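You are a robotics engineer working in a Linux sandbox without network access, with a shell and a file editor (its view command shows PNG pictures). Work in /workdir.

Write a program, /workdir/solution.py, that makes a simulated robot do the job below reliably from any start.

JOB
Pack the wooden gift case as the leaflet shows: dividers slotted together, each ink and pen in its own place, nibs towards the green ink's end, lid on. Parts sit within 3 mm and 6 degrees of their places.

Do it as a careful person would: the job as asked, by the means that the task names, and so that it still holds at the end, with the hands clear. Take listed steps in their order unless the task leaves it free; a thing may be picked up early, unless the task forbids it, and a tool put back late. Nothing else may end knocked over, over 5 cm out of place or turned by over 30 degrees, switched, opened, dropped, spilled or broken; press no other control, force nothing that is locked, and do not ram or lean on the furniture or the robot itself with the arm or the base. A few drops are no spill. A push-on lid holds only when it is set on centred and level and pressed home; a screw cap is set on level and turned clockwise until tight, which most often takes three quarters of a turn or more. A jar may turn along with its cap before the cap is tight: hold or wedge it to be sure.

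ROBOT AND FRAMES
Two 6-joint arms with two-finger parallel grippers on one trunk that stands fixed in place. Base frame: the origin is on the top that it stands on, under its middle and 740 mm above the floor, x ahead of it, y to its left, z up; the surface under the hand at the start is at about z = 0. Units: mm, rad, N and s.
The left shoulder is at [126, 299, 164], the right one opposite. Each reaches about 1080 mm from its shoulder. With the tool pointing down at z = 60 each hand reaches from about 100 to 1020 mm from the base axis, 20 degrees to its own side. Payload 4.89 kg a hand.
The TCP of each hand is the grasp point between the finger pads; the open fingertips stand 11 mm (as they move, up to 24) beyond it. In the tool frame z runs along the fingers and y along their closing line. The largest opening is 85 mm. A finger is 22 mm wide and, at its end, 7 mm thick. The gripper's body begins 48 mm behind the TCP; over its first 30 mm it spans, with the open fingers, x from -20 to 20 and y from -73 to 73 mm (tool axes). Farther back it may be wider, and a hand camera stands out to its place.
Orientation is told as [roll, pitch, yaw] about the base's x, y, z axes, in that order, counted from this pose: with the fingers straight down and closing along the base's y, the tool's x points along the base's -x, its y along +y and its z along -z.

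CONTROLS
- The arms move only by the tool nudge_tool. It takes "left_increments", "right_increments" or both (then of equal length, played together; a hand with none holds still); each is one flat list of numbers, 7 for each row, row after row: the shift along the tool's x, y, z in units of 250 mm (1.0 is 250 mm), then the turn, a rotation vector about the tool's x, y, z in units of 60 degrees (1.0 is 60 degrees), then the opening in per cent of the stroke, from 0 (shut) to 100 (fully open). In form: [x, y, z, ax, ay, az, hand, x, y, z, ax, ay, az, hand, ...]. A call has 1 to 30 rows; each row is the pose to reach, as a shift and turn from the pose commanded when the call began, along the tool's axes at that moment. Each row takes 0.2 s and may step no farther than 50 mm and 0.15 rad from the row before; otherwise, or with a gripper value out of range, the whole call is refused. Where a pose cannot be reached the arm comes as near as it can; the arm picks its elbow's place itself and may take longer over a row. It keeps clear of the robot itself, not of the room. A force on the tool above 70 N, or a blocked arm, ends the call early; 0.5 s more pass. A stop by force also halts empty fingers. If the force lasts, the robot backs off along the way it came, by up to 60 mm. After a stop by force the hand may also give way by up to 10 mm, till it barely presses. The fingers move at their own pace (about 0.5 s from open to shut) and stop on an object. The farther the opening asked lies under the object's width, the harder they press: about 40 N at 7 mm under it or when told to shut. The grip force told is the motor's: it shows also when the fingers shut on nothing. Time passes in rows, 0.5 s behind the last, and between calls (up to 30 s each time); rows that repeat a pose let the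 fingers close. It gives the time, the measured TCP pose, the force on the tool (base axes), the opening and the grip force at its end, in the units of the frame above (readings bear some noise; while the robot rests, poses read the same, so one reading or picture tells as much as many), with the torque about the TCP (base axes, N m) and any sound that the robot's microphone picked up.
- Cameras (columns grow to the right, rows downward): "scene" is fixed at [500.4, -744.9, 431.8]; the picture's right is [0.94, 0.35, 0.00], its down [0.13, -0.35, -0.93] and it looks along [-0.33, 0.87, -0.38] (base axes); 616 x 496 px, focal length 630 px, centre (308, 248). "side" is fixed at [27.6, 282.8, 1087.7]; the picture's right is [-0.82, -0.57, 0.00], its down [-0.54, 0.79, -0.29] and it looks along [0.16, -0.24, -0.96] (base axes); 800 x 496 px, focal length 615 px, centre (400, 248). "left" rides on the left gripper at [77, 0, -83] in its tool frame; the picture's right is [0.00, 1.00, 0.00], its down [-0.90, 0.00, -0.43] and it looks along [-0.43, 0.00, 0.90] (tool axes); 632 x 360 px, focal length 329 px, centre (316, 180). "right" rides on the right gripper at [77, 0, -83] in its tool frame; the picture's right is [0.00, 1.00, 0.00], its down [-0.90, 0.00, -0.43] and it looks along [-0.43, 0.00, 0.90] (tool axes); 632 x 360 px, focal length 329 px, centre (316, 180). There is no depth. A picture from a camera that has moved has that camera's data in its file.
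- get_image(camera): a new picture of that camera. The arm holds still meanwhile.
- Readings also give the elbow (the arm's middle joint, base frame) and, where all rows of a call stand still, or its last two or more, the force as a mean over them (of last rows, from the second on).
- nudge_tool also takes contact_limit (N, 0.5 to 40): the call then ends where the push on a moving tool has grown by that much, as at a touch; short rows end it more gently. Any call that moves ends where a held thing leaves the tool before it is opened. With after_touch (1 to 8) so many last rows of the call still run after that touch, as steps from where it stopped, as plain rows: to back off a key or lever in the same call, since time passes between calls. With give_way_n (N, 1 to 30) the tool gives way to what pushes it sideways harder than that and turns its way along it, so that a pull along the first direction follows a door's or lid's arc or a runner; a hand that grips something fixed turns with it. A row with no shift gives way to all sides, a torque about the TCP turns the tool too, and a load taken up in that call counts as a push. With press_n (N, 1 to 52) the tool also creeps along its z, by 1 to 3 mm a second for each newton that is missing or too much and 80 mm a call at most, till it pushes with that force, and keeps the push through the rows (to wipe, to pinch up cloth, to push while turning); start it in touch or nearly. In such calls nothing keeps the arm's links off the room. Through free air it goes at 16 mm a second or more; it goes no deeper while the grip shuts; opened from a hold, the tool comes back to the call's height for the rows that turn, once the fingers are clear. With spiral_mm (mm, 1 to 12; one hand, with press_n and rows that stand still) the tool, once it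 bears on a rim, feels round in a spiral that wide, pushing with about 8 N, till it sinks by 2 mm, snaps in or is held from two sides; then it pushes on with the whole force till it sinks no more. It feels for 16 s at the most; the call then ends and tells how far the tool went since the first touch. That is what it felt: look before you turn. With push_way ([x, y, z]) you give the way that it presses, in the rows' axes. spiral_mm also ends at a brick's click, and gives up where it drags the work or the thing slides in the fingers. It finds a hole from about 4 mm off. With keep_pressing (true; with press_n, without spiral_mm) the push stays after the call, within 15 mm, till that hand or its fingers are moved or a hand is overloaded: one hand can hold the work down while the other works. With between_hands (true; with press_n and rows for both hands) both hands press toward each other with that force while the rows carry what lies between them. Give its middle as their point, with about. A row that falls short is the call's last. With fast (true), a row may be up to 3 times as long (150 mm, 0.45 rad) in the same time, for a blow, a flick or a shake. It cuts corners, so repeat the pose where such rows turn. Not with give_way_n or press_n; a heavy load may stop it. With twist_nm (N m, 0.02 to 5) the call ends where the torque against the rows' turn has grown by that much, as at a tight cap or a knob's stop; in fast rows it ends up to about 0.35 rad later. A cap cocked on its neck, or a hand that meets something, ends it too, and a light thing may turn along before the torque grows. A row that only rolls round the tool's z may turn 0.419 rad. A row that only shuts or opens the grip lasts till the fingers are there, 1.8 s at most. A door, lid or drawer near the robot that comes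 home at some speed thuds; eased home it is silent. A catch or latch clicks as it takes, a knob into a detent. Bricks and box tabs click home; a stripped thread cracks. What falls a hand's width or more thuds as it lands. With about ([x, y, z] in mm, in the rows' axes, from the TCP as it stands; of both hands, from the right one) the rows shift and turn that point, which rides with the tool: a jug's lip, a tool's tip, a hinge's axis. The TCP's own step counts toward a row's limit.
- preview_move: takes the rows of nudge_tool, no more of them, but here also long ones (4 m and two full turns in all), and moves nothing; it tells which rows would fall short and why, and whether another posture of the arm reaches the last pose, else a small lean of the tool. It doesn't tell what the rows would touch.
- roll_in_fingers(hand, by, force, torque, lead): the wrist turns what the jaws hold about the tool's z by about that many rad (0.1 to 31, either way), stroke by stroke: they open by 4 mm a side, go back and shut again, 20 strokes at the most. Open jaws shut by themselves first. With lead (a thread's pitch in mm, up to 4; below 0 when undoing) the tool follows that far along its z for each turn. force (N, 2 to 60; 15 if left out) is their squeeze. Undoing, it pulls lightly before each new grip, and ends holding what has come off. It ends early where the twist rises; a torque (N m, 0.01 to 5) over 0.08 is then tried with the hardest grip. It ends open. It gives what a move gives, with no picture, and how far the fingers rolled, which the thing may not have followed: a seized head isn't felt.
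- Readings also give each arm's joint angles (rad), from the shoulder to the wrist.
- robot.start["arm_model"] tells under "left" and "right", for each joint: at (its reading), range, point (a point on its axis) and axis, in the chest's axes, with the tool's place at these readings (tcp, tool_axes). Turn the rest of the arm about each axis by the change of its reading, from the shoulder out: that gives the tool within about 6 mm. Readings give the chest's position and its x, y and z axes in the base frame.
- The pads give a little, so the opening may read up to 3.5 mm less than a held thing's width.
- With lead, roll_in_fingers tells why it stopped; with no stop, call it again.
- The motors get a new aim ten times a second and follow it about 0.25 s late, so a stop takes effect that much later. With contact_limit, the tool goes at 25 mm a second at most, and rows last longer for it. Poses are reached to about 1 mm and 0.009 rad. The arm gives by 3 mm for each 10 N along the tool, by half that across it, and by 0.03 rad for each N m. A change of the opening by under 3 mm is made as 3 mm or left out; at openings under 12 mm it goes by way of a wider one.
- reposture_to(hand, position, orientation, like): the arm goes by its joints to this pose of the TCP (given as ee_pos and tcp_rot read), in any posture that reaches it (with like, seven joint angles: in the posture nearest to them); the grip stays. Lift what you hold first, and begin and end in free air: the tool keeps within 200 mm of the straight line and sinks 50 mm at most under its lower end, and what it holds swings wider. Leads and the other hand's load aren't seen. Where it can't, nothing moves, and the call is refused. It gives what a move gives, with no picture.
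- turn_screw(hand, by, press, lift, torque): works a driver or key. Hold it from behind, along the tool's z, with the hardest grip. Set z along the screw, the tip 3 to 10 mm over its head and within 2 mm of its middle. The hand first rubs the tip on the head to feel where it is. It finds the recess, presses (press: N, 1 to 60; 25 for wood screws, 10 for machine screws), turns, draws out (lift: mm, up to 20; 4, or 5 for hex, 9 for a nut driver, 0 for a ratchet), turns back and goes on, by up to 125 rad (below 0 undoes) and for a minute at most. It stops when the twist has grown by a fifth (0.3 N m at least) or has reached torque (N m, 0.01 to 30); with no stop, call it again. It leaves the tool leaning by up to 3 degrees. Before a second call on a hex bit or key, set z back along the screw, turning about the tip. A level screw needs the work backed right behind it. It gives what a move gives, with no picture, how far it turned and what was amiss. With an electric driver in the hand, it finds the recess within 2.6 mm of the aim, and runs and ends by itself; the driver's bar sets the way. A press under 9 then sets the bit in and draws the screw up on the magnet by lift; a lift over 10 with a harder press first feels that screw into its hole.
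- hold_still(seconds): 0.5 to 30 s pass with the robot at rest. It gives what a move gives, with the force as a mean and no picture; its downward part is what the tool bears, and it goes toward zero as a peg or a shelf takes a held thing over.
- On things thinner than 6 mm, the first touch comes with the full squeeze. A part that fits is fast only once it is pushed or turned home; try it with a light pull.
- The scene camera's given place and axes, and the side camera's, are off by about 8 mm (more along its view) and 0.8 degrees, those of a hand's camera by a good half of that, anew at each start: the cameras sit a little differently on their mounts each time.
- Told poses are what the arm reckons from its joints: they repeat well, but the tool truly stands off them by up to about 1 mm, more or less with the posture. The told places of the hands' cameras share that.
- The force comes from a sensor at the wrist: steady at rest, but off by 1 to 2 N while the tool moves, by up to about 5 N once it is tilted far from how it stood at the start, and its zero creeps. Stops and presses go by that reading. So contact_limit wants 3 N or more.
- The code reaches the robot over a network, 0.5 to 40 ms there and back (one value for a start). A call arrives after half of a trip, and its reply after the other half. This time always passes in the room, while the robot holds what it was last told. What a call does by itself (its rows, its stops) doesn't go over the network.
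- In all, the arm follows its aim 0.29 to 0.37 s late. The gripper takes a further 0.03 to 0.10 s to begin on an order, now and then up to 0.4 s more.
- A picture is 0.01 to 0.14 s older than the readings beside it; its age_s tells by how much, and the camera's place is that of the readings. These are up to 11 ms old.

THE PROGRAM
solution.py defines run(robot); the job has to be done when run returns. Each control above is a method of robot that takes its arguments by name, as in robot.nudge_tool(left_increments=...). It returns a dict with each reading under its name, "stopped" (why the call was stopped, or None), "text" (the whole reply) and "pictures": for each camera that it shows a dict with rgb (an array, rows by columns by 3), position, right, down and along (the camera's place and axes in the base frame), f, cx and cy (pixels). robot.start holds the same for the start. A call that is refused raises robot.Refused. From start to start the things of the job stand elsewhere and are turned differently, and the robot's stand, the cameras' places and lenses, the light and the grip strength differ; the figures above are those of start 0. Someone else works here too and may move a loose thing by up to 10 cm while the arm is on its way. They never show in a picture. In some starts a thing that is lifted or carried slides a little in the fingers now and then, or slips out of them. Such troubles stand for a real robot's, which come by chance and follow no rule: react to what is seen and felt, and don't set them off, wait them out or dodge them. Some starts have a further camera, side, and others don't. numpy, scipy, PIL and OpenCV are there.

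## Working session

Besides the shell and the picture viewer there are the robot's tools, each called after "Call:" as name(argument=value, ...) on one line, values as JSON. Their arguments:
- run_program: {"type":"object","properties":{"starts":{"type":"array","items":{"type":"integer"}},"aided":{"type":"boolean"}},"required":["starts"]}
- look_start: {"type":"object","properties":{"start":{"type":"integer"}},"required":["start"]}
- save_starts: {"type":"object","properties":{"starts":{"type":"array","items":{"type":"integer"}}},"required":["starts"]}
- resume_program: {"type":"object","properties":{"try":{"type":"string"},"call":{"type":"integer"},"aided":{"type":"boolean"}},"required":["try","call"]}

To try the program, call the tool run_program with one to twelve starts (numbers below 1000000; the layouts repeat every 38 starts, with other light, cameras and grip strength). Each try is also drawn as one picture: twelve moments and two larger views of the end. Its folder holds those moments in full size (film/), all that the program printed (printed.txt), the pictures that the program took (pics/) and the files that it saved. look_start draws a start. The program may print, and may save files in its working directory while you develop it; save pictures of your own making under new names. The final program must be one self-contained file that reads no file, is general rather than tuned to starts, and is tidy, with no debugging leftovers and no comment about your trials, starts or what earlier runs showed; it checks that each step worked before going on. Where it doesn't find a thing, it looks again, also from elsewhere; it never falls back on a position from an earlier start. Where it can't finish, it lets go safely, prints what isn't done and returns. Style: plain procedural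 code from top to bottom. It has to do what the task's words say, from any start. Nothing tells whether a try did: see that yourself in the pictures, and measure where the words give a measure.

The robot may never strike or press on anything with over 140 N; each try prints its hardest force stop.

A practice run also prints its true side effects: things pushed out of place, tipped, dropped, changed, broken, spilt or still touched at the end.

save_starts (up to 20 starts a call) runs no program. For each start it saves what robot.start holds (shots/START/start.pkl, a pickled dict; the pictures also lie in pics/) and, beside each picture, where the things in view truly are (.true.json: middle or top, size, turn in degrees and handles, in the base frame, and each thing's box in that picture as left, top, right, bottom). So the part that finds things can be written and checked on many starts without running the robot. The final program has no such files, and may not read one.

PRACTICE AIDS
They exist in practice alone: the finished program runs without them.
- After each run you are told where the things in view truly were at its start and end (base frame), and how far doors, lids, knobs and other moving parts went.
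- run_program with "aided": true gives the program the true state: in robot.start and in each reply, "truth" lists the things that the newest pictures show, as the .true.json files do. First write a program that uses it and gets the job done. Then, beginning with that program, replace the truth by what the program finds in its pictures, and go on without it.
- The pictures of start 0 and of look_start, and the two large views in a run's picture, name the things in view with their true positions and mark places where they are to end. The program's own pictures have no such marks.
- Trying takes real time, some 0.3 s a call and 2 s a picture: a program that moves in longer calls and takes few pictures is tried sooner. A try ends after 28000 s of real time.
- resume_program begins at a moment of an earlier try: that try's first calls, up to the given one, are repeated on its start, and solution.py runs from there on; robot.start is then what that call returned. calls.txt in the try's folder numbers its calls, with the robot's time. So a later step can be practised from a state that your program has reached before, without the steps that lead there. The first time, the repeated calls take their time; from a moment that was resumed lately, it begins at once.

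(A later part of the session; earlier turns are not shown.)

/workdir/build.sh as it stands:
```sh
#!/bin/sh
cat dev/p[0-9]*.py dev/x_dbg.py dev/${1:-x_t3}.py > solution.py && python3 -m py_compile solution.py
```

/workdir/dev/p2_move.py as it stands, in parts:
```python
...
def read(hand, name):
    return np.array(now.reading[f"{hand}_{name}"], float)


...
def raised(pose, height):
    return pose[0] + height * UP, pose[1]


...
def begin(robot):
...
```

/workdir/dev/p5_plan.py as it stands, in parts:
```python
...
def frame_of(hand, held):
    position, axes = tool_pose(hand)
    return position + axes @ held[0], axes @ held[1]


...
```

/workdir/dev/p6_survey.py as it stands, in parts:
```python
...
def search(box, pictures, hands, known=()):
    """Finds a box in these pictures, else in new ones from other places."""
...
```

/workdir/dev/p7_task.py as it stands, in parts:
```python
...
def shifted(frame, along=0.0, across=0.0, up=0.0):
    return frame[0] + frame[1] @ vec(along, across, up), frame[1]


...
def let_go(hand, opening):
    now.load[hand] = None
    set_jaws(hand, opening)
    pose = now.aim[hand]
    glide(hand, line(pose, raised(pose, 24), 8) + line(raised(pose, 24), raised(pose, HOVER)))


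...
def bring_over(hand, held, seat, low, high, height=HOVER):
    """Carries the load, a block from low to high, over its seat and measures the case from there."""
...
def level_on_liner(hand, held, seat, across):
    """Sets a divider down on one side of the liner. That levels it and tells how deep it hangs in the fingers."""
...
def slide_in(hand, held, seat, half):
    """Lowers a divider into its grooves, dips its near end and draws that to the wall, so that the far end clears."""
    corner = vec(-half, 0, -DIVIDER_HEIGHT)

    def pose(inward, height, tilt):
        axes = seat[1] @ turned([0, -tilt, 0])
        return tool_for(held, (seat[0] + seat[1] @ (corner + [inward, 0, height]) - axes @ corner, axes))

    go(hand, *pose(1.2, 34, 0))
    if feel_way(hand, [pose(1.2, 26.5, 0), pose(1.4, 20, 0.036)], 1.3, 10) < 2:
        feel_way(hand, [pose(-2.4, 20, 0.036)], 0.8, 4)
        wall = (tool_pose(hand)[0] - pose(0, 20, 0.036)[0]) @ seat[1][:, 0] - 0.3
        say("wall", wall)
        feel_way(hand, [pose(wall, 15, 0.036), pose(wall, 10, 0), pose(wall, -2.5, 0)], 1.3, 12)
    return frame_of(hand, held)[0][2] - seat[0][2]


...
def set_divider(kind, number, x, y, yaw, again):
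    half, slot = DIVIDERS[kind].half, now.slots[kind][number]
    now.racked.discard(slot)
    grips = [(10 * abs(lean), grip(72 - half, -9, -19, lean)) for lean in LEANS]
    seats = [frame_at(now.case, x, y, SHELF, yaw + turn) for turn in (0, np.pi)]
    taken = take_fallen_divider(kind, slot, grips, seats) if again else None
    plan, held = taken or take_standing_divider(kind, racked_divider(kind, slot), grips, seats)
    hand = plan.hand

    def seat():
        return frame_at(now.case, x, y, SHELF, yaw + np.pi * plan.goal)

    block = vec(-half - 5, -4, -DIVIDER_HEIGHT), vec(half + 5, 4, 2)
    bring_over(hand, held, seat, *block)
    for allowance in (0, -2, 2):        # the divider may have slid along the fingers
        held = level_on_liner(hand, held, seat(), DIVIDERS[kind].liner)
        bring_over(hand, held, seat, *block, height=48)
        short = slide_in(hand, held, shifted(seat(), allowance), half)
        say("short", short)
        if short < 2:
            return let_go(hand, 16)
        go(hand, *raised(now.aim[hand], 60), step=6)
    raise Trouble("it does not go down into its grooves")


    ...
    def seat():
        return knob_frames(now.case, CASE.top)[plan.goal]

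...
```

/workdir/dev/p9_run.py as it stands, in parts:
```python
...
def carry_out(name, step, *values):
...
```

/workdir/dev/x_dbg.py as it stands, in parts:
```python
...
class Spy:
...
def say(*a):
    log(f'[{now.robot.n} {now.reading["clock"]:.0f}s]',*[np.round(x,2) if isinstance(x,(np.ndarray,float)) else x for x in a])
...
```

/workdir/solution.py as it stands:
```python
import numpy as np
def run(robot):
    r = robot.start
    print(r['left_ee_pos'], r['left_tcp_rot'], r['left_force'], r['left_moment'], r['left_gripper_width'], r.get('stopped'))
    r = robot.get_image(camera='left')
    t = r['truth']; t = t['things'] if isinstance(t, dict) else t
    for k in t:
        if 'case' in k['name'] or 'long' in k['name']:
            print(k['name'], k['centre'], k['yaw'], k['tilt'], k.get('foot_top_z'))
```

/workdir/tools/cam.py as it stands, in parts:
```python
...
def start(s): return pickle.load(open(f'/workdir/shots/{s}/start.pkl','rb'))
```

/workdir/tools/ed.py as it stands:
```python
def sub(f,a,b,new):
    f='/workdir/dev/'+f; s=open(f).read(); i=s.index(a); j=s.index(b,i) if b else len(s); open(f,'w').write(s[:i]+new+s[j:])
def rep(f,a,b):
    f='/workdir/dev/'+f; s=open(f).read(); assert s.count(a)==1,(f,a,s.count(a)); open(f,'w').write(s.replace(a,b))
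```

Call:
resume_program(try="041_start128", call=167, aided=true)

```text
start 128: the program ran to its end; ended at 222 s after 1 calls; force stops 0; side effects: gift long1 is still touched; picture: runs/047_start128/film.png
truly, at the start (base frame, mm): wooden gift case middle [351.0, 171.0, 18.0], turned -69.0 degrees; long divider middle [365.0, 400.0, 19.0], turned -90.0 degrees; long divider middle [405.0, 400.0, 19.0], turned -90.0 degrees; notched divider middle [245.0, 400.0, 19.0], turned -90.0 degrees; notched divider middle [285.0, 400.0, 19.0], turned -90.0 degrees; notched divider middle [325.0, 400.0, 19.0], turned -90.0 degrees; small red ink bottle middle [305.0, -122.0, 26.0], turned -47.0 degrees; small orange ink bottle middle [385.0, -33.0, 26.0], turned 4.0 degrees; small yellow ink bottle middle [179.0, -9.0, 26.0], turned -77.0 degrees; small green ink bottle middle [256.0, -42.0, 26.0], turned -93.0 degrees; small teal ink bottle middle [298.0, -264.0, 26.0], turned 128.0 degrees; small blue ink bottle middle [80.0, -145.0, 26.0], turned 119.0 degrees; small purple ink bottle middle [281.0, -338.0, 26.0], turned 61.0 degrees; small pink ink bottle middle [194.0, 218.0, 26.0], turned -37.0 degrees; blue gift pen middle [468.0, 440.0, 23.0], turned -90.0 degrees; red gift pen middle [512.0, 440.0, 23.0], turned -90.0 degrees
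truly, at the end (base frame, mm): wooden gift case middle [352.0, 172.0, 18.0], turned -71.0 degrees; long divider middle [383.0, 182.0, 48.0], turned 109.0 degrees; long divider middle [322.0, 162.0, 20.0], turned 110.0 degrees; notched divider middle [245.0, 400.0, 19.0], turned -90.0 degrees; notched divider middle [285.0, 400.0, 19.0], turned -90.0 degrees; notched divider middle [325.0, 400.0, 19.0], turned -90.0 degrees; small red ink bottle middle [305.0, -122.0, 26.0], turned -47.0 degrees; small orange ink bottle middle [385.0, -33.0, 26.0], turned 4.0 degrees; small teal ink bottle middle [298.0, -264.0, 26.0], turned 128.0 degrees; small blue ink bottle middle [80.0, -145.0, 26.0], turned 119.0 degrees; small purple ink bottle middle [281.0, -338.0, 26.0], turned 61.0 degrees; blue gift pen middle [468.0, 440.0, 23.0], turned -90.0 degrees; red gift pen middle [512.0, 440.0, 23.0], turned -90.0 degrees; window lid middle [508.0, -250.0, 27.0], turned -94.0 degrees; leaflet middle [636.0, 121.0, 133.0], turned -83.0 degrees
[377.8, 198.0, 66.0] [0.002, -0.021, -1.232] [0.1, 0.0, 0.9] [-0.02, 0.11, 0.06] 4.0 stopped in row 10 (left hand): the force on the tool changed by as much as was asked; the commanded pose now lies on the row's line, as far along as the tool got
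wooden gift case [352.0, 172.0, 18.0] -71.0 0 [0.0, 35.0]
long divider [383.0, 182.0, 48.0] 109.0 0 [33.0, 63.0]
long divider [322.0, 162.0, 20.0] 110.0 0 [5.0, 34.0]
```

Call:
resume_program(try="041_start128", call=166, aided=true)

```text
start 128: the program ran to its end; ended at 220 s after 1 calls; force stops 0; side effects: gift long1 is still touched; picture: runs/048_start128/film.png
truly, at the start (base frame, mm): wooden gift case middle [351.0, 171.0, 18.0], turned -69.0 degrees; long divider middle [365.0, 400.0, 19.0], turned -90.0 degrees; long divider middle [405.0, 400.0, 19.0], turned -90.0 degrees; notched divider middle [245.0, 400.0, 19.0], turned -90.0 degrees; notched divider middle [285.0, 400.0, 19.0], turned -90.0 degrees; notched divider middle [325.0, 400.0, 19.0], turned -90.0 degrees; small red ink bottle middle [305.0, -122.0, 26.0], turned -47.0 degrees; small orange ink bottle middle [385.0, -33.0, 26.0], turned 4.0 degrees; small yellow ink bottle middle [179.0, -9.0, 26.0], turned -77.0 degrees; small green ink bottle middle [256.0, -42.0, 26.0], turned -93.0 degrees; small teal ink bottle middle [298.0, -264.0, 26.0], turned 128.0 degrees; small blue ink bottle middle [80.0, -145.0, 26.0], turned 119.0 degrees; small purple ink bottle middle [281.0, -338.0, 26.0], turned 61.0 degrees; small pink ink bottle middle [194.0, 218.0, 26.0], turned -37.0 degrees; blue gift pen middle [468.0, 440.0, 23.0], turned -90.0 degrees; red gift pen middle [512.0, 440.0, 23.0], turned -90.0 degrees
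truly, at the end (base frame, mm): wooden gift case middle [352.0, 172.0, 18.0], turned -71.0 degrees; long divider middle [383.0, 182.0, 54.0], turned 109.0 degrees; long divider middle [321.0, 162.0, 20.0], turned 110.0 degrees; notched divider middle [245.0, 400.0, 19.0], turned -90.0 degrees; notched divider middle [285.0, 400.0, 19.0], turned -90.0 degrees; notched divider middle [325.0, 400.0, 19.0], turned -90.0 degrees; small red ink bottle middle [305.0, -122.0, 26.0], turned -47.0 degrees; small orange ink bottle middle [385.0, -33.0, 26.0], turned 4.0 degrees; small teal ink bottle middle [298.0, -264.0, 26.0], turned 128.0 degrees; small blue ink bottle middle [80.0, -145.0, 26.0], turned 119.0 degrees; small purple ink bottle middle [281.0, -338.0, 26.0], turned 61.0 degrees; blue gift pen middle [468.0, 440.0, 23.0], turned -90.0 degrees; red gift pen middle [512.0, 440.0, 23.0], turned -90.0 degrees; window lid middle [508.0, -250.0, 27.0], turned -94.0 degrees; leaflet middle [636.0, 121.0, 133.0], turned -83.0 degrees
[378.1, 197.8, 72.2] [0.003, -0.005, -1.235] [0.2, 0.2, 0.5] [-0.04, 0.04, 0.02] 4.0 None
wooden gift case [352.0, 172.0, 18.0] -71.0 0 [0.0, 35.0]
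long divider [383.0, 182.0, 54.0] 109.0 0 [40.0, 69.0]
long divider [321.0, 162.0, 20.0] 110.0 0 [5.0, 34.0]
```

```bash
cd /workdir && ls runs/*/log.txt | sed 's/_start.*//' | uniq -c | tr '\n' ' '; python3 - <<'EOF'
import glob,re,numpy as np
W=[];S=[];seq=[]
for f in sorted(glob.glob('/workdir/runs/0[12][0-9]_*/log.txt')+glob.glob('/workdir/runs/03[01]_*/log.txt')):
    L=open(f).read().splitlines(); prev=None; out=[]
    for i,l in enumerate(L):
        m=re.search(r'\] (wall|short|touch) (-?[\d.]+)',l)
        if not m: continue
        k,v=m.group(1),float(m.group(2))
        if k=='wall': W.append(v)
        if k=='short' and prev and prev[0] in('wall','touch'):
            out.append(('w%.1f '%prev[1] if prev[0]=='wall' else 'M ')+('ok' if v<2 else 'S%.0f'%v))
        prev=(k,v)
    if out: seq.append((f.split('/')[3],out))
print(len(W),np.percentile(W,[0,2,10,25,50,75,90,98,100]).round(1))
n=sum(len(o) for _,o in seq); print(n,'tries; fails:')
for d,o in seq:
    if any('S' in x for x in o): print(d,o)
EOF
```

```text
      7 runs/011       5 runs/012       1 runs/013       1 runs/014      11 runs/015       4 runs/016       1 runs/017       5 runs/018       1 runs/019       2 runs/020      10 runs/021       4 runs/022       4 runs/023       2 runs/025       2 runs/026       6 runs/028      12 runs/029       1 runs/030       1 runs/031       1 runs/034       1 runs/035       1 runs/036       1 runs/037       1 runs/038       1 runs/039 248 [-3.2 -3.1 -2.8 -2.6 -2.4 -2.1 -1.8 -0.   0.7]
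310 tries; fails:
011_start2 ['M ok', 'M S12', 'M ok', 'M ok']
011_start4 ['M S10', 'M S9', 'M S21', 'M S24', 'M S23', 'M S24', 'M S24', 'M S24']
011_start5 ['M S9', 'M S9', 'M S27', 'M S27', 'M S27']
012_start2 ['M ok', 'M S24', 'M S21', 'M S24', 'M ok', 'M ok', 'M ok', 'M ok']
012_start5 ['M ok', 'M ok', 'M ok', 'M S16', 'M ok', 'M ok']
012_start7 ['M ok', 'M S8', 'M ok', 'M ok', 'M ok', 'M ok']
015_start10 ['w-2.6 S14', 'w-2.1 ok', 'w-2.4 ok', 'w-2.5 ok', 'w-2.4 S16', 'w-2.0 S16', 'w-1.9 S16', 'w-2.4 S16', 'w-2.2 S16', 'w-2.5 ok', 'w-2.6 ok']
015_start9 ['w-3.0 ok', 'w-2.7 ok', 'w-2.4 ok', 'w-2.6 S17', 'w-2.4 S6', 'w-2.3 ok']
020_start10 ['w-2.3 ok', 'w-2.1 S8', 'w-2.3 S9', 'w-2.0 S9', 'w-2.5 S9', 'w-1.7 S9', 'w-1.8 S9', 'w-2.6 S9', 'w-2.8 S9', 'w-2.5 S9', 'w-2.5 S9', 'w-2.2 S9', 'w-3.1 S9', 'w-2.0 S9', 'w-2.8 ok', 'w-3.0 ok', 'w-2.4 ok', 'w-2.6 ok']
021_start10 ['w-2.6 ok', 'w-2.3 ok', 'w-2.7 ok', 'w-2.3 S16', 'w-2.1 S16', 'w-2.8 ok', 'w-2.9 ok']
021_start11 ['w-2.8 ok', 'w-2.9 ok', 'w-1.8 S4', 'w-2.0 ok', 'w-1.4 S16', 'w0.2 S16', 'w0.7 S15', 'w0.1 S16', 'w-0.2 S16', 'w0.1 S15', 'w-1.8 ok', 'w-2.2 ok']
021_start2 ['w-1.1 ok', 'w-0.0 ok', 'w-2.8 ok', 'w-1.4 ok', 'M S27', 'w-2.5 ok']
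021_start28 ['w-2.6 ok', 'w-3.1 ok', 'w-2.6 S16', 'w-1.7 S15', 'w-2.3 ok', 'w-2.7 ok', 'w-2.1 ok']
021_start33 ['w-2.9 ok', 'w-2.1 ok', 'w-3.0 ok', 'w-2.2 ok', 'w-2.3 S16', 'w-2.4 S15', 'w-1.9 S15', 'w-2.0 ok']
023_start20 ['w-2.4 ok', 'w-3.0 ok', 'w-2.8 ok', 'w-2.6 ok', 'w-2.7 S20', 'w-2.5 ok']
029_start50 ['w-2.3 ok', 'w-2.5 S8', 'w-2.2 ok', 'w-3.2 ok', 'w-2.1 ok', 'w-2.9 S16', 'w-2.6 ok']
029_start59 ['w-2.5 S8', 'w-2.0 ok', 'w-2.3 ok', 'w-2.2 ok', 'w-2.3 ok', 'w-2.4 ok']
```

```bash
cd /workdir && python3 - <<'EOF'
import sys; sys.path.insert(0,'tools')
from ed import rep
rep('p7_task.py','''    """Lowers a divider into its grooves, dips its near end and draws that to the wall, so that the far end clears."""
''','''    """Lowers a divider into its grooves, dips its near end and draws that to the wall, so that the far end clears.

    Tells how far above its seat the near end has stopped.
    """
''')
rep('p7_task.py','''    return frame_of(hand, held)[0][2] - seat[0][2]
''','''    return shifted(frame_of(hand, held), -half)[0][2] - seat[0][2]
''')
rep('p7_task.py','''    for allowance in (0, -2, 2):        # the divider may have slid along the fingers
        held = level_on_liner(hand, held, seat(), DIVIDERS[kind].liner)
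        bring_over(hand, held, seat, *block, height=48)
        short = slide_in(hand, held, shifted(seat(), allowance), half)
        say("short", short)
        if short < 2:
            return let_go(hand, 16)
        go(hand, *raised(now.aim[hand], 60), step=6)
''','''    offsets = [(along, across) for across in (0, -0.8, 0.8) for along in (0, 2, -2)]
    while offsets:
        offset = offsets.pop(0)
        held = level_on_liner(hand, held, seat(), DIVIDERS[kind].liner)
        bring_over(hand, held, seat, *block, height=48)
        short = slide_in(hand, held, shifted(seat(), *offset), half)
        say("short", short, offset)
        if short < 2:
            return let_go(hand, 16)
        go(hand, *raised(now.aim[hand], 60), step=6)
        kept = 0 if short > 25 else 1       # a stop at the grooves' mouth calls for a shift across, a lower one along
        offsets.sort(key=lambda other: other[kept] != offset[kept])
''')
EOF
cat > dev/x_h.py <<'EOF'
_slide=slide_in
BIAS=[None]
def slide_in(hand,held,seat,half):
    return _slide(hand,held,shifted(seat,*BIAS[0]),half)
def run(robot):
    robot=Spy(robot); begin(robot)
    rng=np.random.default_rng(int(abs(robot.start['left_ee_pos'][0]*10)))
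    B=[(-2.8,0),(2.8,0),(0,1.2),(-2.6,-1.1),(2.4,1.1)]
    B=[B[i] for i in rng.permutation(5)]
    for k,step in enumerate(STEPS[:6]):
        BIAS[0]=B[k-1]; say('BIAS',step[0],BIAS[0])
        say('DONE' if carry_out(*step) else 'FAILED',step[0])
    print(''.join(l for l in open('log.txt') if any(w in l for w in ('BIAS','] short','TROUBLE','FAILED'))).replace('\n',' '))
EOF
./build.sh x_h
```

```text
(no output)
```

Call:
run_program(starts=[128,114,105,85])

```text
start 128: the program ran to its end; ended at 29 s after 36 calls; force stops 0; side effects: none; picture: runs/049_start128/film.png
truly, at the start (base frame, mm): wooden gift case middle [351.0, 171.0, 18.0], turned -69.0 degrees; long divider middle [365.0, 400.0, 19.0], turned -90.0 degrees; long divider middle [405.0, 400.0, 19.0], turned -90.0 degrees; notched divider middle [245.0, 400.0, 19.0], turned -90.0 degrees; notched divider middle [285.0, 400.0, 19.0], turned -90.0 degrees; notched divider middle [325.0, 400.0, 19.0], turned -90.0 degrees; small red ink bottle middle [305.0, -122.0, 26.0], turned -47.0 degrees; small orange ink bottle middle [385.0, -33.0, 26.0], turned 4.0 degrees; small yellow ink bottle middle [179.0, -9.0, 26.0], turned -77.0 degrees; small green ink bottle middle [256.0, -42.0, 26.0], turned -93.0 degrees; small teal ink bottle middle [298.0, -264.0, 26.0], turned 128.0 degrees; small blue ink bottle middle [80.0, -145.0, 26.0], turned 119.0 degrees; small purple ink bottle middle [281.0, -338.0, 26.0], turned 61.0 degrees; small pink ink bottle middle [194.0, 218.0, 26.0], turned -37.0 degrees; blue gift pen middle [468.0, 440.0, 23.0], turned -90.0 degrees; red gift pen middle [512.0, 440.0, 23.0], turned -90.0 degrees
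truly, at the end (base frame, mm): wooden gift case middle [351.0, 171.0, 18.0], turned -69.0 degrees; long divider middle [365.0, 400.0, 19.0], turned -90.0 degrees; long divider middle [405.0, 400.0, 19.0], turned -90.0 degrees; notched divider middle [245.0, 400.0, 19.0], turned -90.0 degrees; notched divider middle [285.0, 400.0, 19.0], turned -90.0 degrees; notched divider middle [325.0, 400.0, 19.0], turned -90.0 degrees; small red ink bottle middle [305.0, -122.0, 26.0], turned -47.0 degrees; small orange ink bottle middle [385.0, -33.0, 26.0], turned 4.0 degrees; small yellow ink bottle middle [179.0, -9.0, 26.0], turned -77.0 degrees; small green ink bottle middle [256.0, -42.0, 26.0], turned -93.0 degrees; small teal ink bottle middle [298.0, -264.0, 26.0], turned 128.0 degrees; small blue ink bottle middle [80.0, -145.0, 26.0], turned 119.0 degrees; small purple ink bottle middle [281.0, -338.0, 26.0], turned 61.0 degrees; blue gift pen middle [468.0, 440.0, 23.0], turned -90.0 degrees; red gift pen middle [512.0, 440.0, 23.0], turned -90.0 degrees; window lid middle [508.0, -250.0, 27.0], turned -94.0 degrees
pes.SimpleNamespace' object has no attribute 'slots' [36 29s] FAILED long divider 2 [36 29s] BIAS notched divider 1 (2.4, 1.1) [36 29s] TROUBLE notched divider 1 'types.SimpleNamespace' object has no attribute 'slots' [36 29s] TROUBLE notched divider 1 'types.SimpleNamespace' object has no attribute 'slots' [36 29s] TROUBLE notched divider 1 'types.SimpleNamespace' object has no attribute 'slots' [36 29s] TROUBLE notched divider 1 'types.SimpleNamespace' object has no attribute 'slots' [36 29s] TROUBLE notched divider 1 'types.SimpleNamespace' object has no attribute 'slots' [36 29s] TROUBLE notched divider 1 'types.SimpleNamespace' object has no attribute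 'slots' [36 29s] TROUBLE notched divider 1 'types.SimpleNamespace' object has no attribute 'slots' [36 29s] TROUBLE notched divider 1 'types.SimpleNamespace' object has no attribute 'slots' [36 29s] FAILED notched divider 1 [36 29s] BIAS notched divider 2 (0, 1.2) [36 29s] TROUBLE notched divider 2 'types.SimpleNamespace' object has no attribute 'slots' [36 29s] TROUBLE notched divider 2 'types.SimpleNamespace' object has no attribute 'slots' [36 29s] TROUBLE notched divider 2 'types.SimpleNamespace' object has no attribute 'slots' [36 29s] TROUBLE notched divider 2 'types.SimpleNamespace' object has no attribute 'slots' [36 29s] TROUBLE notched divider 2 'types.SimpleNamespace' object has no attribute 'slots' [36 29s] TROUBLE notched divider 2 'types.SimpleNamespace' object has no attribute 'slots' [36 29s] TROUBLE notched divider 2 'types.SimpleNamespace' object has no attribute 'slots' [36 29s] TROUBLE notched divider 2 'types.SimpleNamespace' object has no attribute 'slots' [36 29s] FAILED notched divider 2 [36 29s] BIAS notched divider 3 (-2.6, -1.1) [36 29s] TROUBLE notched divider 3 'types.SimpleNamespace' object has no attribute 'slots' [36 29s] TROUBLE notched divider 3 'types.SimpleNamespace' object has no attribute 'slots' [36 29s] TROUBLE notched divider 3 'types.SimpleNamespace' object has no attribute 'slots' [36 29s] TROUBLE notched divider 3 'types.SimpleNamespace' object has no attribute 'slots' [36 29s] TROUBLE notched divider 3 'types.SimpleNamespace' object has no attribute 'slots' [36 29s] TROUBLE notched divider 3 'types.SimpleNamespace' object has no attribute 'slots' [36 29s] TROUBLE notched divider 3 'types.SimpleNamespace' object has no attribute 'slots' [36 29s] TROUBLE notched divider 3 'types.SimpleNamespace' object has no attribute 'slots'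 [36 29s] FAILED notched divider 3

start 114: the program ran to its end; ended at 29 s after 36 calls; force stops 0; side effects: none; picture: runs/049_start114/film.png
truly, at the start (base frame, mm): wooden gift case middle [213.0, 96.0, 18.0], turned 64.0 degrees; long divider middle [315.0, 350.0, 19.0], turned -90.0 degrees; long divider middle [355.0, 350.0, 19.0], turned -90.0 degrees; notched divider middle [195.0, 350.0, 19.0], turned -90.0 degrees; notched divider middle [235.0, 350.0, 19.0], turned -90.0 degrees; notched divider middle [275.0, 350.0, 19.0], turned -90.0 degrees; small red ink bottle middle [172.0, -264.0, 26.0], turned -130.0 degrees; small orange ink bottle middle [224.0, -184.0, 26.0], turned -168.0 degrees; small yellow ink bottle middle [471.0, 11.0, 26.0], turned -37.0 degrees; small green ink bottle middle [430.0, 138.0, 26.0], turned 153.0 degrees; small teal ink bottle middle [38.0, -251.0, 26.0], turned -113.0 degrees; small blue ink bottle middle [236.0, -116.0, 26.0], turned 141.0 degrees; small purple ink bottle middle [122.0, -171.0, 26.0], turned 9.0 degrees; small pink ink bottle middle [156.0, -73.0, 26.0], turned 100.0 degrees; blue gift pen middle [418.0, 411.0, 23.0], turned -172.0 degrees; red gift pen middle [460.0, 387.0, 23.0], turned -88.0 degrees
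truly, at the end (base frame, mm): wooden gift case middle [213.0, 96.0, 18.0], turned 64.0 degrees; long divider middle [315.0, 350.0, 19.0], turned -90.0 degrees; long divider middle [355.0, 350.0, 19.0], turned -90.0 degrees; notched divider middle [195.0, 350.0, 19.0], turned -90.0 degrees; notched divider middle [235.0, 350.0, 19.0], turned -90.0 degrees; notched divider middle [275.0, 350.0, 19.0], turned -90.0 degrees; small red ink bottle middle [172.0, -264.0, 26.0], turned -130.0 degrees; small orange ink bottle middle [224.0, -184.0, 26.0], turned -168.0 degrees; small yellow ink bottle middle [471.0, 11.0, 26.0], turned -37.0 degrees; small green ink bottle middle [430.0, 138.0, 26.0], turned 153.0 degrees; small teal ink bottle middle [38.0, -251.0, 26.0], turned -113.0 degrees; small blue ink bottle middle [236.0, -116.0, 26.0], turned 141.0 degrees; small purple ink bottle middle [122.0, -171.0, 26.0], turned 9.0 degrees; small pink ink bottle middle [156.0, -73.0, 26.0], turned 100.0 degrees; blue gift pen middle [418.0, 411.0, 23.0], turned -172.0 degrees; red gift pen middle [460.0, 387.0, 23.0], turned -88.0 degrees
pes.SimpleNamespace' object has no attribute 'slots' [36 29s] FAILED long divider 2 [36 29s] BIAS notched divider 1 (0, 1.2) [36 29s] TROUBLE notched divider 1 'types.SimpleNamespace' object has no attribute 'slots' [36 29s] TROUBLE notched divider 1 'types.SimpleNamespace' object has no attribute 'slots' [36 29s] TROUBLE notched divider 1 'types.SimpleNamespace' object has no attribute 'slots' [36 29s] TROUBLE notched divider 1 'types.SimpleNamespace' object has no attribute 'slots' [36 29s] TROUBLE notched divider 1 'types.SimpleNamespace' object has no attribute 'slots' [36 29s] TROUBLE notched divider 1 'types.SimpleNamespace' object has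 no attribute 'slots' [36 29s] TROUBLE notched divider 1 'types.SimpleNamespace' object has no attribute 'slots' [36 29s] TROUBLE notched divider 1 'types.SimpleNamespace' object has no attribute 'slots' [36 29s] FAILED notched divider 1 [36 29s] BIAS notched divider 2 (-2.6, -1.1) [36 29s] TROUBLE notched divider 2 'types.SimpleNamespace' object has no attribute 'slots' [36 29s] TROUBLE notched divider 2 'types.SimpleNamespace' object has no attribute 'slots' [36 29s] TROUBLE notched divider 2 'types.SimpleNamespace' object has no attribute 'slots' [36 29s] TROUBLE notched divider 2 'types.SimpleNamespace' object has no attribute 'slots' [36 29s] TROUBLE notched divider 2 'types.SimpleNamespace' object has no attribute 'slots' [36 29s] TROUBLE notched divider 2 'types.SimpleNamespace' object has no attribute 'slots' [36 29s] TROUBLE notched divider 2 'types.SimpleNamespace' object has no attribute 'slots' [36 29s] TROUBLE notched divider 2 'types.SimpleNamespace' object has no attribute 'slots' [36 29s] FAILED notched divider 2 [36 29s] BIAS notched divider 3 (2.4, 1.1) [36 29s] TROUBLE notched divider 3 'types.SimpleNamespace' object has no attribute 'slots' [36 29s] TROUBLE notched divider 3 'types.SimpleNamespace' object has no attribute 'slots' [36 29s] TROUBLE notched divider 3 'types.SimpleNamespace' object has no attribute 'slots' [36 29s] TROUBLE notched divider 3 'types.SimpleNamespace' object has no attribute 'slots' [36 29s] TROUBLE notched divider 3 'types.SimpleNamespace' object has no attribute 'slots' [36 29s] TROUBLE notched divider 3 'types.SimpleNamespace' object has no attribute 'slots' [36 29s] TROUBLE notched divider 3 'types.SimpleNamespace' object has no attribute 'slots' [36 29s] TROUBLE notched divider 3 'types.SimpleNamespace' object has no attribute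 'slots' [36 29s] FAILED notched divider 3

start 105: the program ran to its end; ended at 30 s after 36 calls; force stops 0; side effects: none; picture: runs/049_start105/film.png
truly, at the start (base frame, mm): wooden gift case middle [331.0, 84.0, 18.0], turned -92.0 degrees; long divider middle [365.0, 300.0, 19.0], turned -90.0 degrees; long divider middle [405.0, 300.0, 19.0], turned -90.0 degrees; notched divider middle [245.0, 300.0, 19.0], turned -90.0 degrees; notched divider middle [285.0, 300.0, 19.0], turned -90.0 degrees; notched divider middle [325.0, 300.0, 19.0], turned -90.0 degrees; small red ink bottle middle [252.0, -163.0, 26.0], turned 6.0 degrees; small orange ink bottle middle [100.0, -159.0, 26.0], turned -112.0 degrees; small yellow ink bottle middle [486.0, -38.0, 26.0], turned -89.0 degrees; small green ink bottle middle [198.0, -227.0, 26.0], turned -150.0 degrees; small teal ink bottle middle [374.0, -121.0, 26.0], turned -46.0 degrees; small blue ink bottle middle [299.0, -359.0, 26.0], turned -57.0 degrees; small purple ink bottle middle [264.0, -431.0, 26.0], turned 175.0 degrees; small pink ink bottle middle [190.0, 132.0, 26.0], turned 168.0 degrees; blue gift pen middle [468.0, 340.0, 23.0], turned -90.0 degrees; red gift pen middle [512.0, 340.0, 23.0], turned -90.0 degrees
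truly, at the end (base frame, mm): wooden gift case middle [331.0, 84.0, 18.0], turned -92.0 degrees; long divider middle [365.0, 300.0, 19.0], turned -90.0 degrees; long divider middle [405.0, 300.0, 19.0], turned -90.0 degrees; notched divider middle [245.0, 300.0, 19.0], turned -90.0 degrees; notched divider middle [285.0, 300.0, 19.0], turned -90.0 degrees; notched divider middle [325.0, 300.0, 19.0], turned -90.0 degrees; small red ink bottle middle [252.0, -163.0, 26.0], turned 6.0 degrees; small orange ink bottle middle [100.0, -159.0, 26.0], turned -112.0 degrees; small yellow ink bottle middle [486.0, -38.0, 26.0], turned -89.0 degrees; small green ink bottle middle [198.0, -227.0, 26.0], turned -150.0 degrees; small teal ink bottle middle [374.0, -121.0, 26.0], turned -46.0 degrees; small blue ink bottle middle [299.0, -359.0, 26.0], turned -57.0 degrees; small purple ink bottle middle [264.0, -431.0, 26.0], turned 175.0 degrees; small pink ink bottle middle [190.0, 132.0, 26.0], turned 168.0 degrees; blue gift pen middle [468.0, 340.0, 23.0], turned -90.0 degrees; red gift pen middle [512.0, 340.0, 23.0], turned -90.0 degrees
2 'types.SimpleNamespace' object has no attribute 'slots' [36 30s] FAILED long divider 2 [36 30s] BIAS notched divider 1 (0, 1.2) [36 30s] TROUBLE notched divider 1 'types.SimpleNamespace' object has no attribute 'slots' [36 30s] TROUBLE notched divider 1 'types.SimpleNamespace' object has no attribute 'slots' [36 30s] TROUBLE notched divider 1 'types.SimpleNamespace' object has no attribute 'slots' [36 30s] TROUBLE notched divider 1 'types.SimpleNamespace' object has no attribute 'slots' [36 30s] TROUBLE notched divider 1 'types.SimpleNamespace' object has no attribute 'slots' [36 30s] TROUBLE notched divider 1 'types.SimpleNamespace' object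 has no attribute 'slots' [36 30s] TROUBLE notched divider 1 'types.SimpleNamespace' object has no attribute 'slots' [36 30s] TROUBLE notched divider 1 'types.SimpleNamespace' object has no attribute 'slots' [36 30s] FAILED notched divider 1 [36 30s] BIAS notched divider 2 (2.8, 0) [36 30s] TROUBLE notched divider 2 'types.SimpleNamespace' object has no attribute 'slots' [36 30s] TROUBLE notched divider 2 'types.SimpleNamespace' object has no attribute 'slots' [36 30s] TROUBLE notched divider 2 'types.SimpleNamespace' object has no attribute 'slots' [36 30s] TROUBLE notched divider 2 'types.SimpleNamespace' object has no attribute 'slots' [36 30s] TROUBLE notched divider 2 'types.SimpleNamespace' object has no attribute 'slots' [36 30s] TROUBLE notched divider 2 'types.SimpleNamespace' object has no attribute 'slots' [36 30s] TROUBLE notched divider 2 'types.SimpleNamespace' object has no attribute 'slots' [36 30s] TROUBLE notched divider 2 'types.SimpleNamespace' object has no attribute 'slots' [36 30s] FAILED notched divider 2 [36 30s] BIAS notched divider 3 (-2.8, 0) [36 30s] TROUBLE notched divider 3 'types.SimpleNamespace' object has no attribute 'slots' [36 30s] TROUBLE notched divider 3 'types.SimpleNamespace' object has no attribute 'slots' [36 30s] TROUBLE notched divider 3 'types.SimpleNamespace' object has no attribute 'slots' [36 30s] TROUBLE notched divider 3 'types.SimpleNamespace' object has no attribute 'slots' [36 30s] TROUBLE notched divider 3 'types.SimpleNamespace' object has no attribute 'slots' [36 30s] TROUBLE notched divider 3 'types.SimpleNamespace' object has no attribute 'slots' [36 30s] TROUBLE notched divider 3 'types.SimpleNamespace' object has no attribute 'slots' [36 30s] TROUBLE notched divider 3 'types.SimpleNamespace' object has no attribute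 'slots' [36 30s] FAILED notched divider 3

start 85: the program ran to its end; ended at 27 s after 35 calls; force stops 0; side effects: none; picture: runs/049_start85/film.png
truly, at the start (base frame, mm): wooden gift case middle [422.0, 52.0, 18.0], turned -173.0 degrees; long divider middle [365.0, 300.0, 19.0], turned -90.0 degrees; long divider middle [405.0, 300.0, 19.0], turned -90.0 degrees; notched divider middle [245.0, 300.0, 19.0], turned -90.0 degrees; notched divider middle [285.0, 300.0, 19.0], turned -90.0 degrees; notched divider middle [325.0, 300.0, 19.0], turned -90.0 degrees; small red ink bottle middle [279.0, -258.0, 26.0], turned -90.0 degrees; small orange ink bottle middle [416.0, -185.0, 26.0], turned 61.0 degrees; small yellow ink bottle middle [159.0, 52.0, 26.0], turned -165.0 degrees; small green ink bottle middle [227.0, 59.0, 26.0], turned 44.0 degrees; small teal ink bottle middle [394.0, -104.0, 26.0], turned 172.0 degrees; small blue ink bottle middle [194.0, -326.0, 26.0], turned 103.0 degrees; small purple ink bottle middle [172.0, -157.0, 26.0], turned -59.0 degrees; small pink ink bottle middle [469.0, -82.0, 26.0], turned 92.0 degrees; blue gift pen middle [468.0, 340.0, 23.0], turned -90.0 degrees; red gift pen middle [511.0, 357.0, 23.0], turned -136.0 degrees
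truly, at the end (base frame, mm): wooden gift case middle [422.0, 52.0, 18.0], turned -173.0 degrees; long divider middle [365.0, 300.0, 19.0], turned -90.0 degrees; long divider middle [405.0, 300.0, 19.0], turned -90.0 degrees; notched divider middle [245.0, 300.0, 19.0], turned -90.0 degrees; notched divider middle [285.0, 300.0, 19.0], turned -90.0 degrees; notched divider middle [325.0, 300.0, 19.0], turned -90.0 degrees; small red ink bottle middle [279.0, -258.0, 26.0], turned -90.0 degrees; small orange ink bottle middle [416.0, -185.0, 26.0], turned 61.0 degrees; small yellow ink bottle middle [159.0, 52.0, 26.0], turned -165.0 degrees; small green ink bottle middle [227.0, 59.0, 26.0], turned 44.0 degrees; small teal ink bottle middle [394.0, -104.0, 26.0], turned 172.0 degrees; small blue ink bottle middle [194.0, -326.0, 26.0], turned 103.0 degrees; small purple ink bottle middle [172.0, -157.0, 26.0], turned -59.0 degrees; small pink ink bottle middle [469.0, -82.0, 26.0], turned 92.0 degrees; blue gift pen middle [468.0, 340.0, 23.0], turned -90.0 degrees; red gift pen middle [511.0, 357.0, 23.0], turned -136.0 degrees
'types.SimpleNamespace' object has no attribute 'slots' [35 27s] FAILED long divider 2 [35 27s] BIAS notched divider 1 (-2.8, 0) [35 27s] TROUBLE notched divider 1 'types.SimpleNamespace' object has no attribute 'slots' [35 27s] TROUBLE notched divider 1 'types.SimpleNamespace' object has no attribute 'slots' [35 27s] TROUBLE notched divider 1 'types.SimpleNamespace' object has no attribute 'slots' [35 27s] TROUBLE notched divider 1 'types.SimpleNamespace' object has no attribute 'slots' [35 27s] TROUBLE notched divider 1 'types.SimpleNamespace' object has no attribute 'slots' [35 27s] TROUBLE notched divider 1 'types.SimpleNamespace' object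 has no attribute 'slots' [35 27s] TROUBLE notched divider 1 'types.SimpleNamespace' object has no attribute 'slots' [35 27s] TROUBLE notched divider 1 'types.SimpleNamespace' object has no attribute 'slots' [35 27s] FAILED notched divider 1 [35 27s] BIAS notched divider 2 (0, 1.2) [35 27s] TROUBLE notched divider 2 'types.SimpleNamespace' object has no attribute 'slots' [35 27s] TROUBLE notched divider 2 'types.SimpleNamespace' object has no attribute 'slots' [35 27s] TROUBLE notched divider 2 'types.SimpleNamespace' object has no attribute 'slots' [35 27s] TROUBLE notched divider 2 'types.SimpleNamespace' object has no attribute 'slots' [35 27s] TROUBLE notched divider 2 'types.SimpleNamespace' object has no attribute 'slots' [35 27s] TROUBLE notched divider 2 'types.SimpleNamespace' object has no attribute 'slots' [35 27s] TROUBLE notched divider 2 'types.SimpleNamespace' object has no attribute 'slots' [35 27s] TROUBLE notched divider 2 'types.SimpleNamespace' object has no attribute 'slots' [35 27s] FAILED notched divider 2 [35 27s] BIAS notched divider 3 (2.4, 1.1) [35 27s] TROUBLE notched divider 3 'types.SimpleNamespace' object has no attribute 'slots' [35 27s] TROUBLE notched divider 3 'types.SimpleNamespace' object has no attribute 'slots' [35 27s] TROUBLE notched divider 3 'types.SimpleNamespace' object has no attribute 'slots' [35 27s] TROUBLE notched divider 3 'types.SimpleNamespace' object has no attribute 'slots' [35 27s] TROUBLE notched divider 3 'types.SimpleNamespace' object has no attribute 'slots' [35 27s] TROUBLE notched divider 3 'types.SimpleNamespace' object has no attribute 'slots' [35 27s] TROUBLE notched divider 3 'types.SimpleNamespace' object has no attribute 'slots' [35 27s] TROUBLE notched divider 3 'types.SimpleNamespace' object has no attribute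 'slots' [35 27s] FAILED notched divider 3
```

```bash
cd /workdir && head -3 runs/049_start128/printed.txt | cut -c1-200; grep -n "def raised\|def shifted\|def search\|def rise" -A3 solution.py | head -30; grep -n "^BIAS\|^B\b\|_slide" solution.py
```

```text
finding the things: Can't get local object 'Spy.__getattr__.<locals>.call'
finding the things: Can't get local object 'Spy.__getattr__.<locals>.call'
finding the things: Can't get local object 'Spy.__getattr__.<locals>.call'
254:def raised(pose, height):
255-    return pose[0] + height * UP, pose[1]
256-
257-
--
968:def rise(hand, height=125.0):
969-    position = now.aim[hand][0]
970-    if position[2] < height - 5:
971-        go(hand, position + (height - position[2]) * UP)
--
1147:def search(box, pictures, hands, known=()):
1148-    """Finds a box in these pictures, else in new ones from other places."""
1149-    for hand, shift in [(None, None)] + [(hand, shift) for shift in ((70, 60), (-30, -70)) for hand in hands]:
1150-        if hand is not None:
--
1246:def shifted(frame, along=0.0, across=0.0, up=0.0):
1247-    return frame[0] + frame[1] @ vec(along, across, up), frame[1]
1248-
1249-
1988:_slide=slide_in
1989:BIAS=[None]
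1991:    return _slide(hand,held,shifted(seat,*BIAS[0]),half)
```

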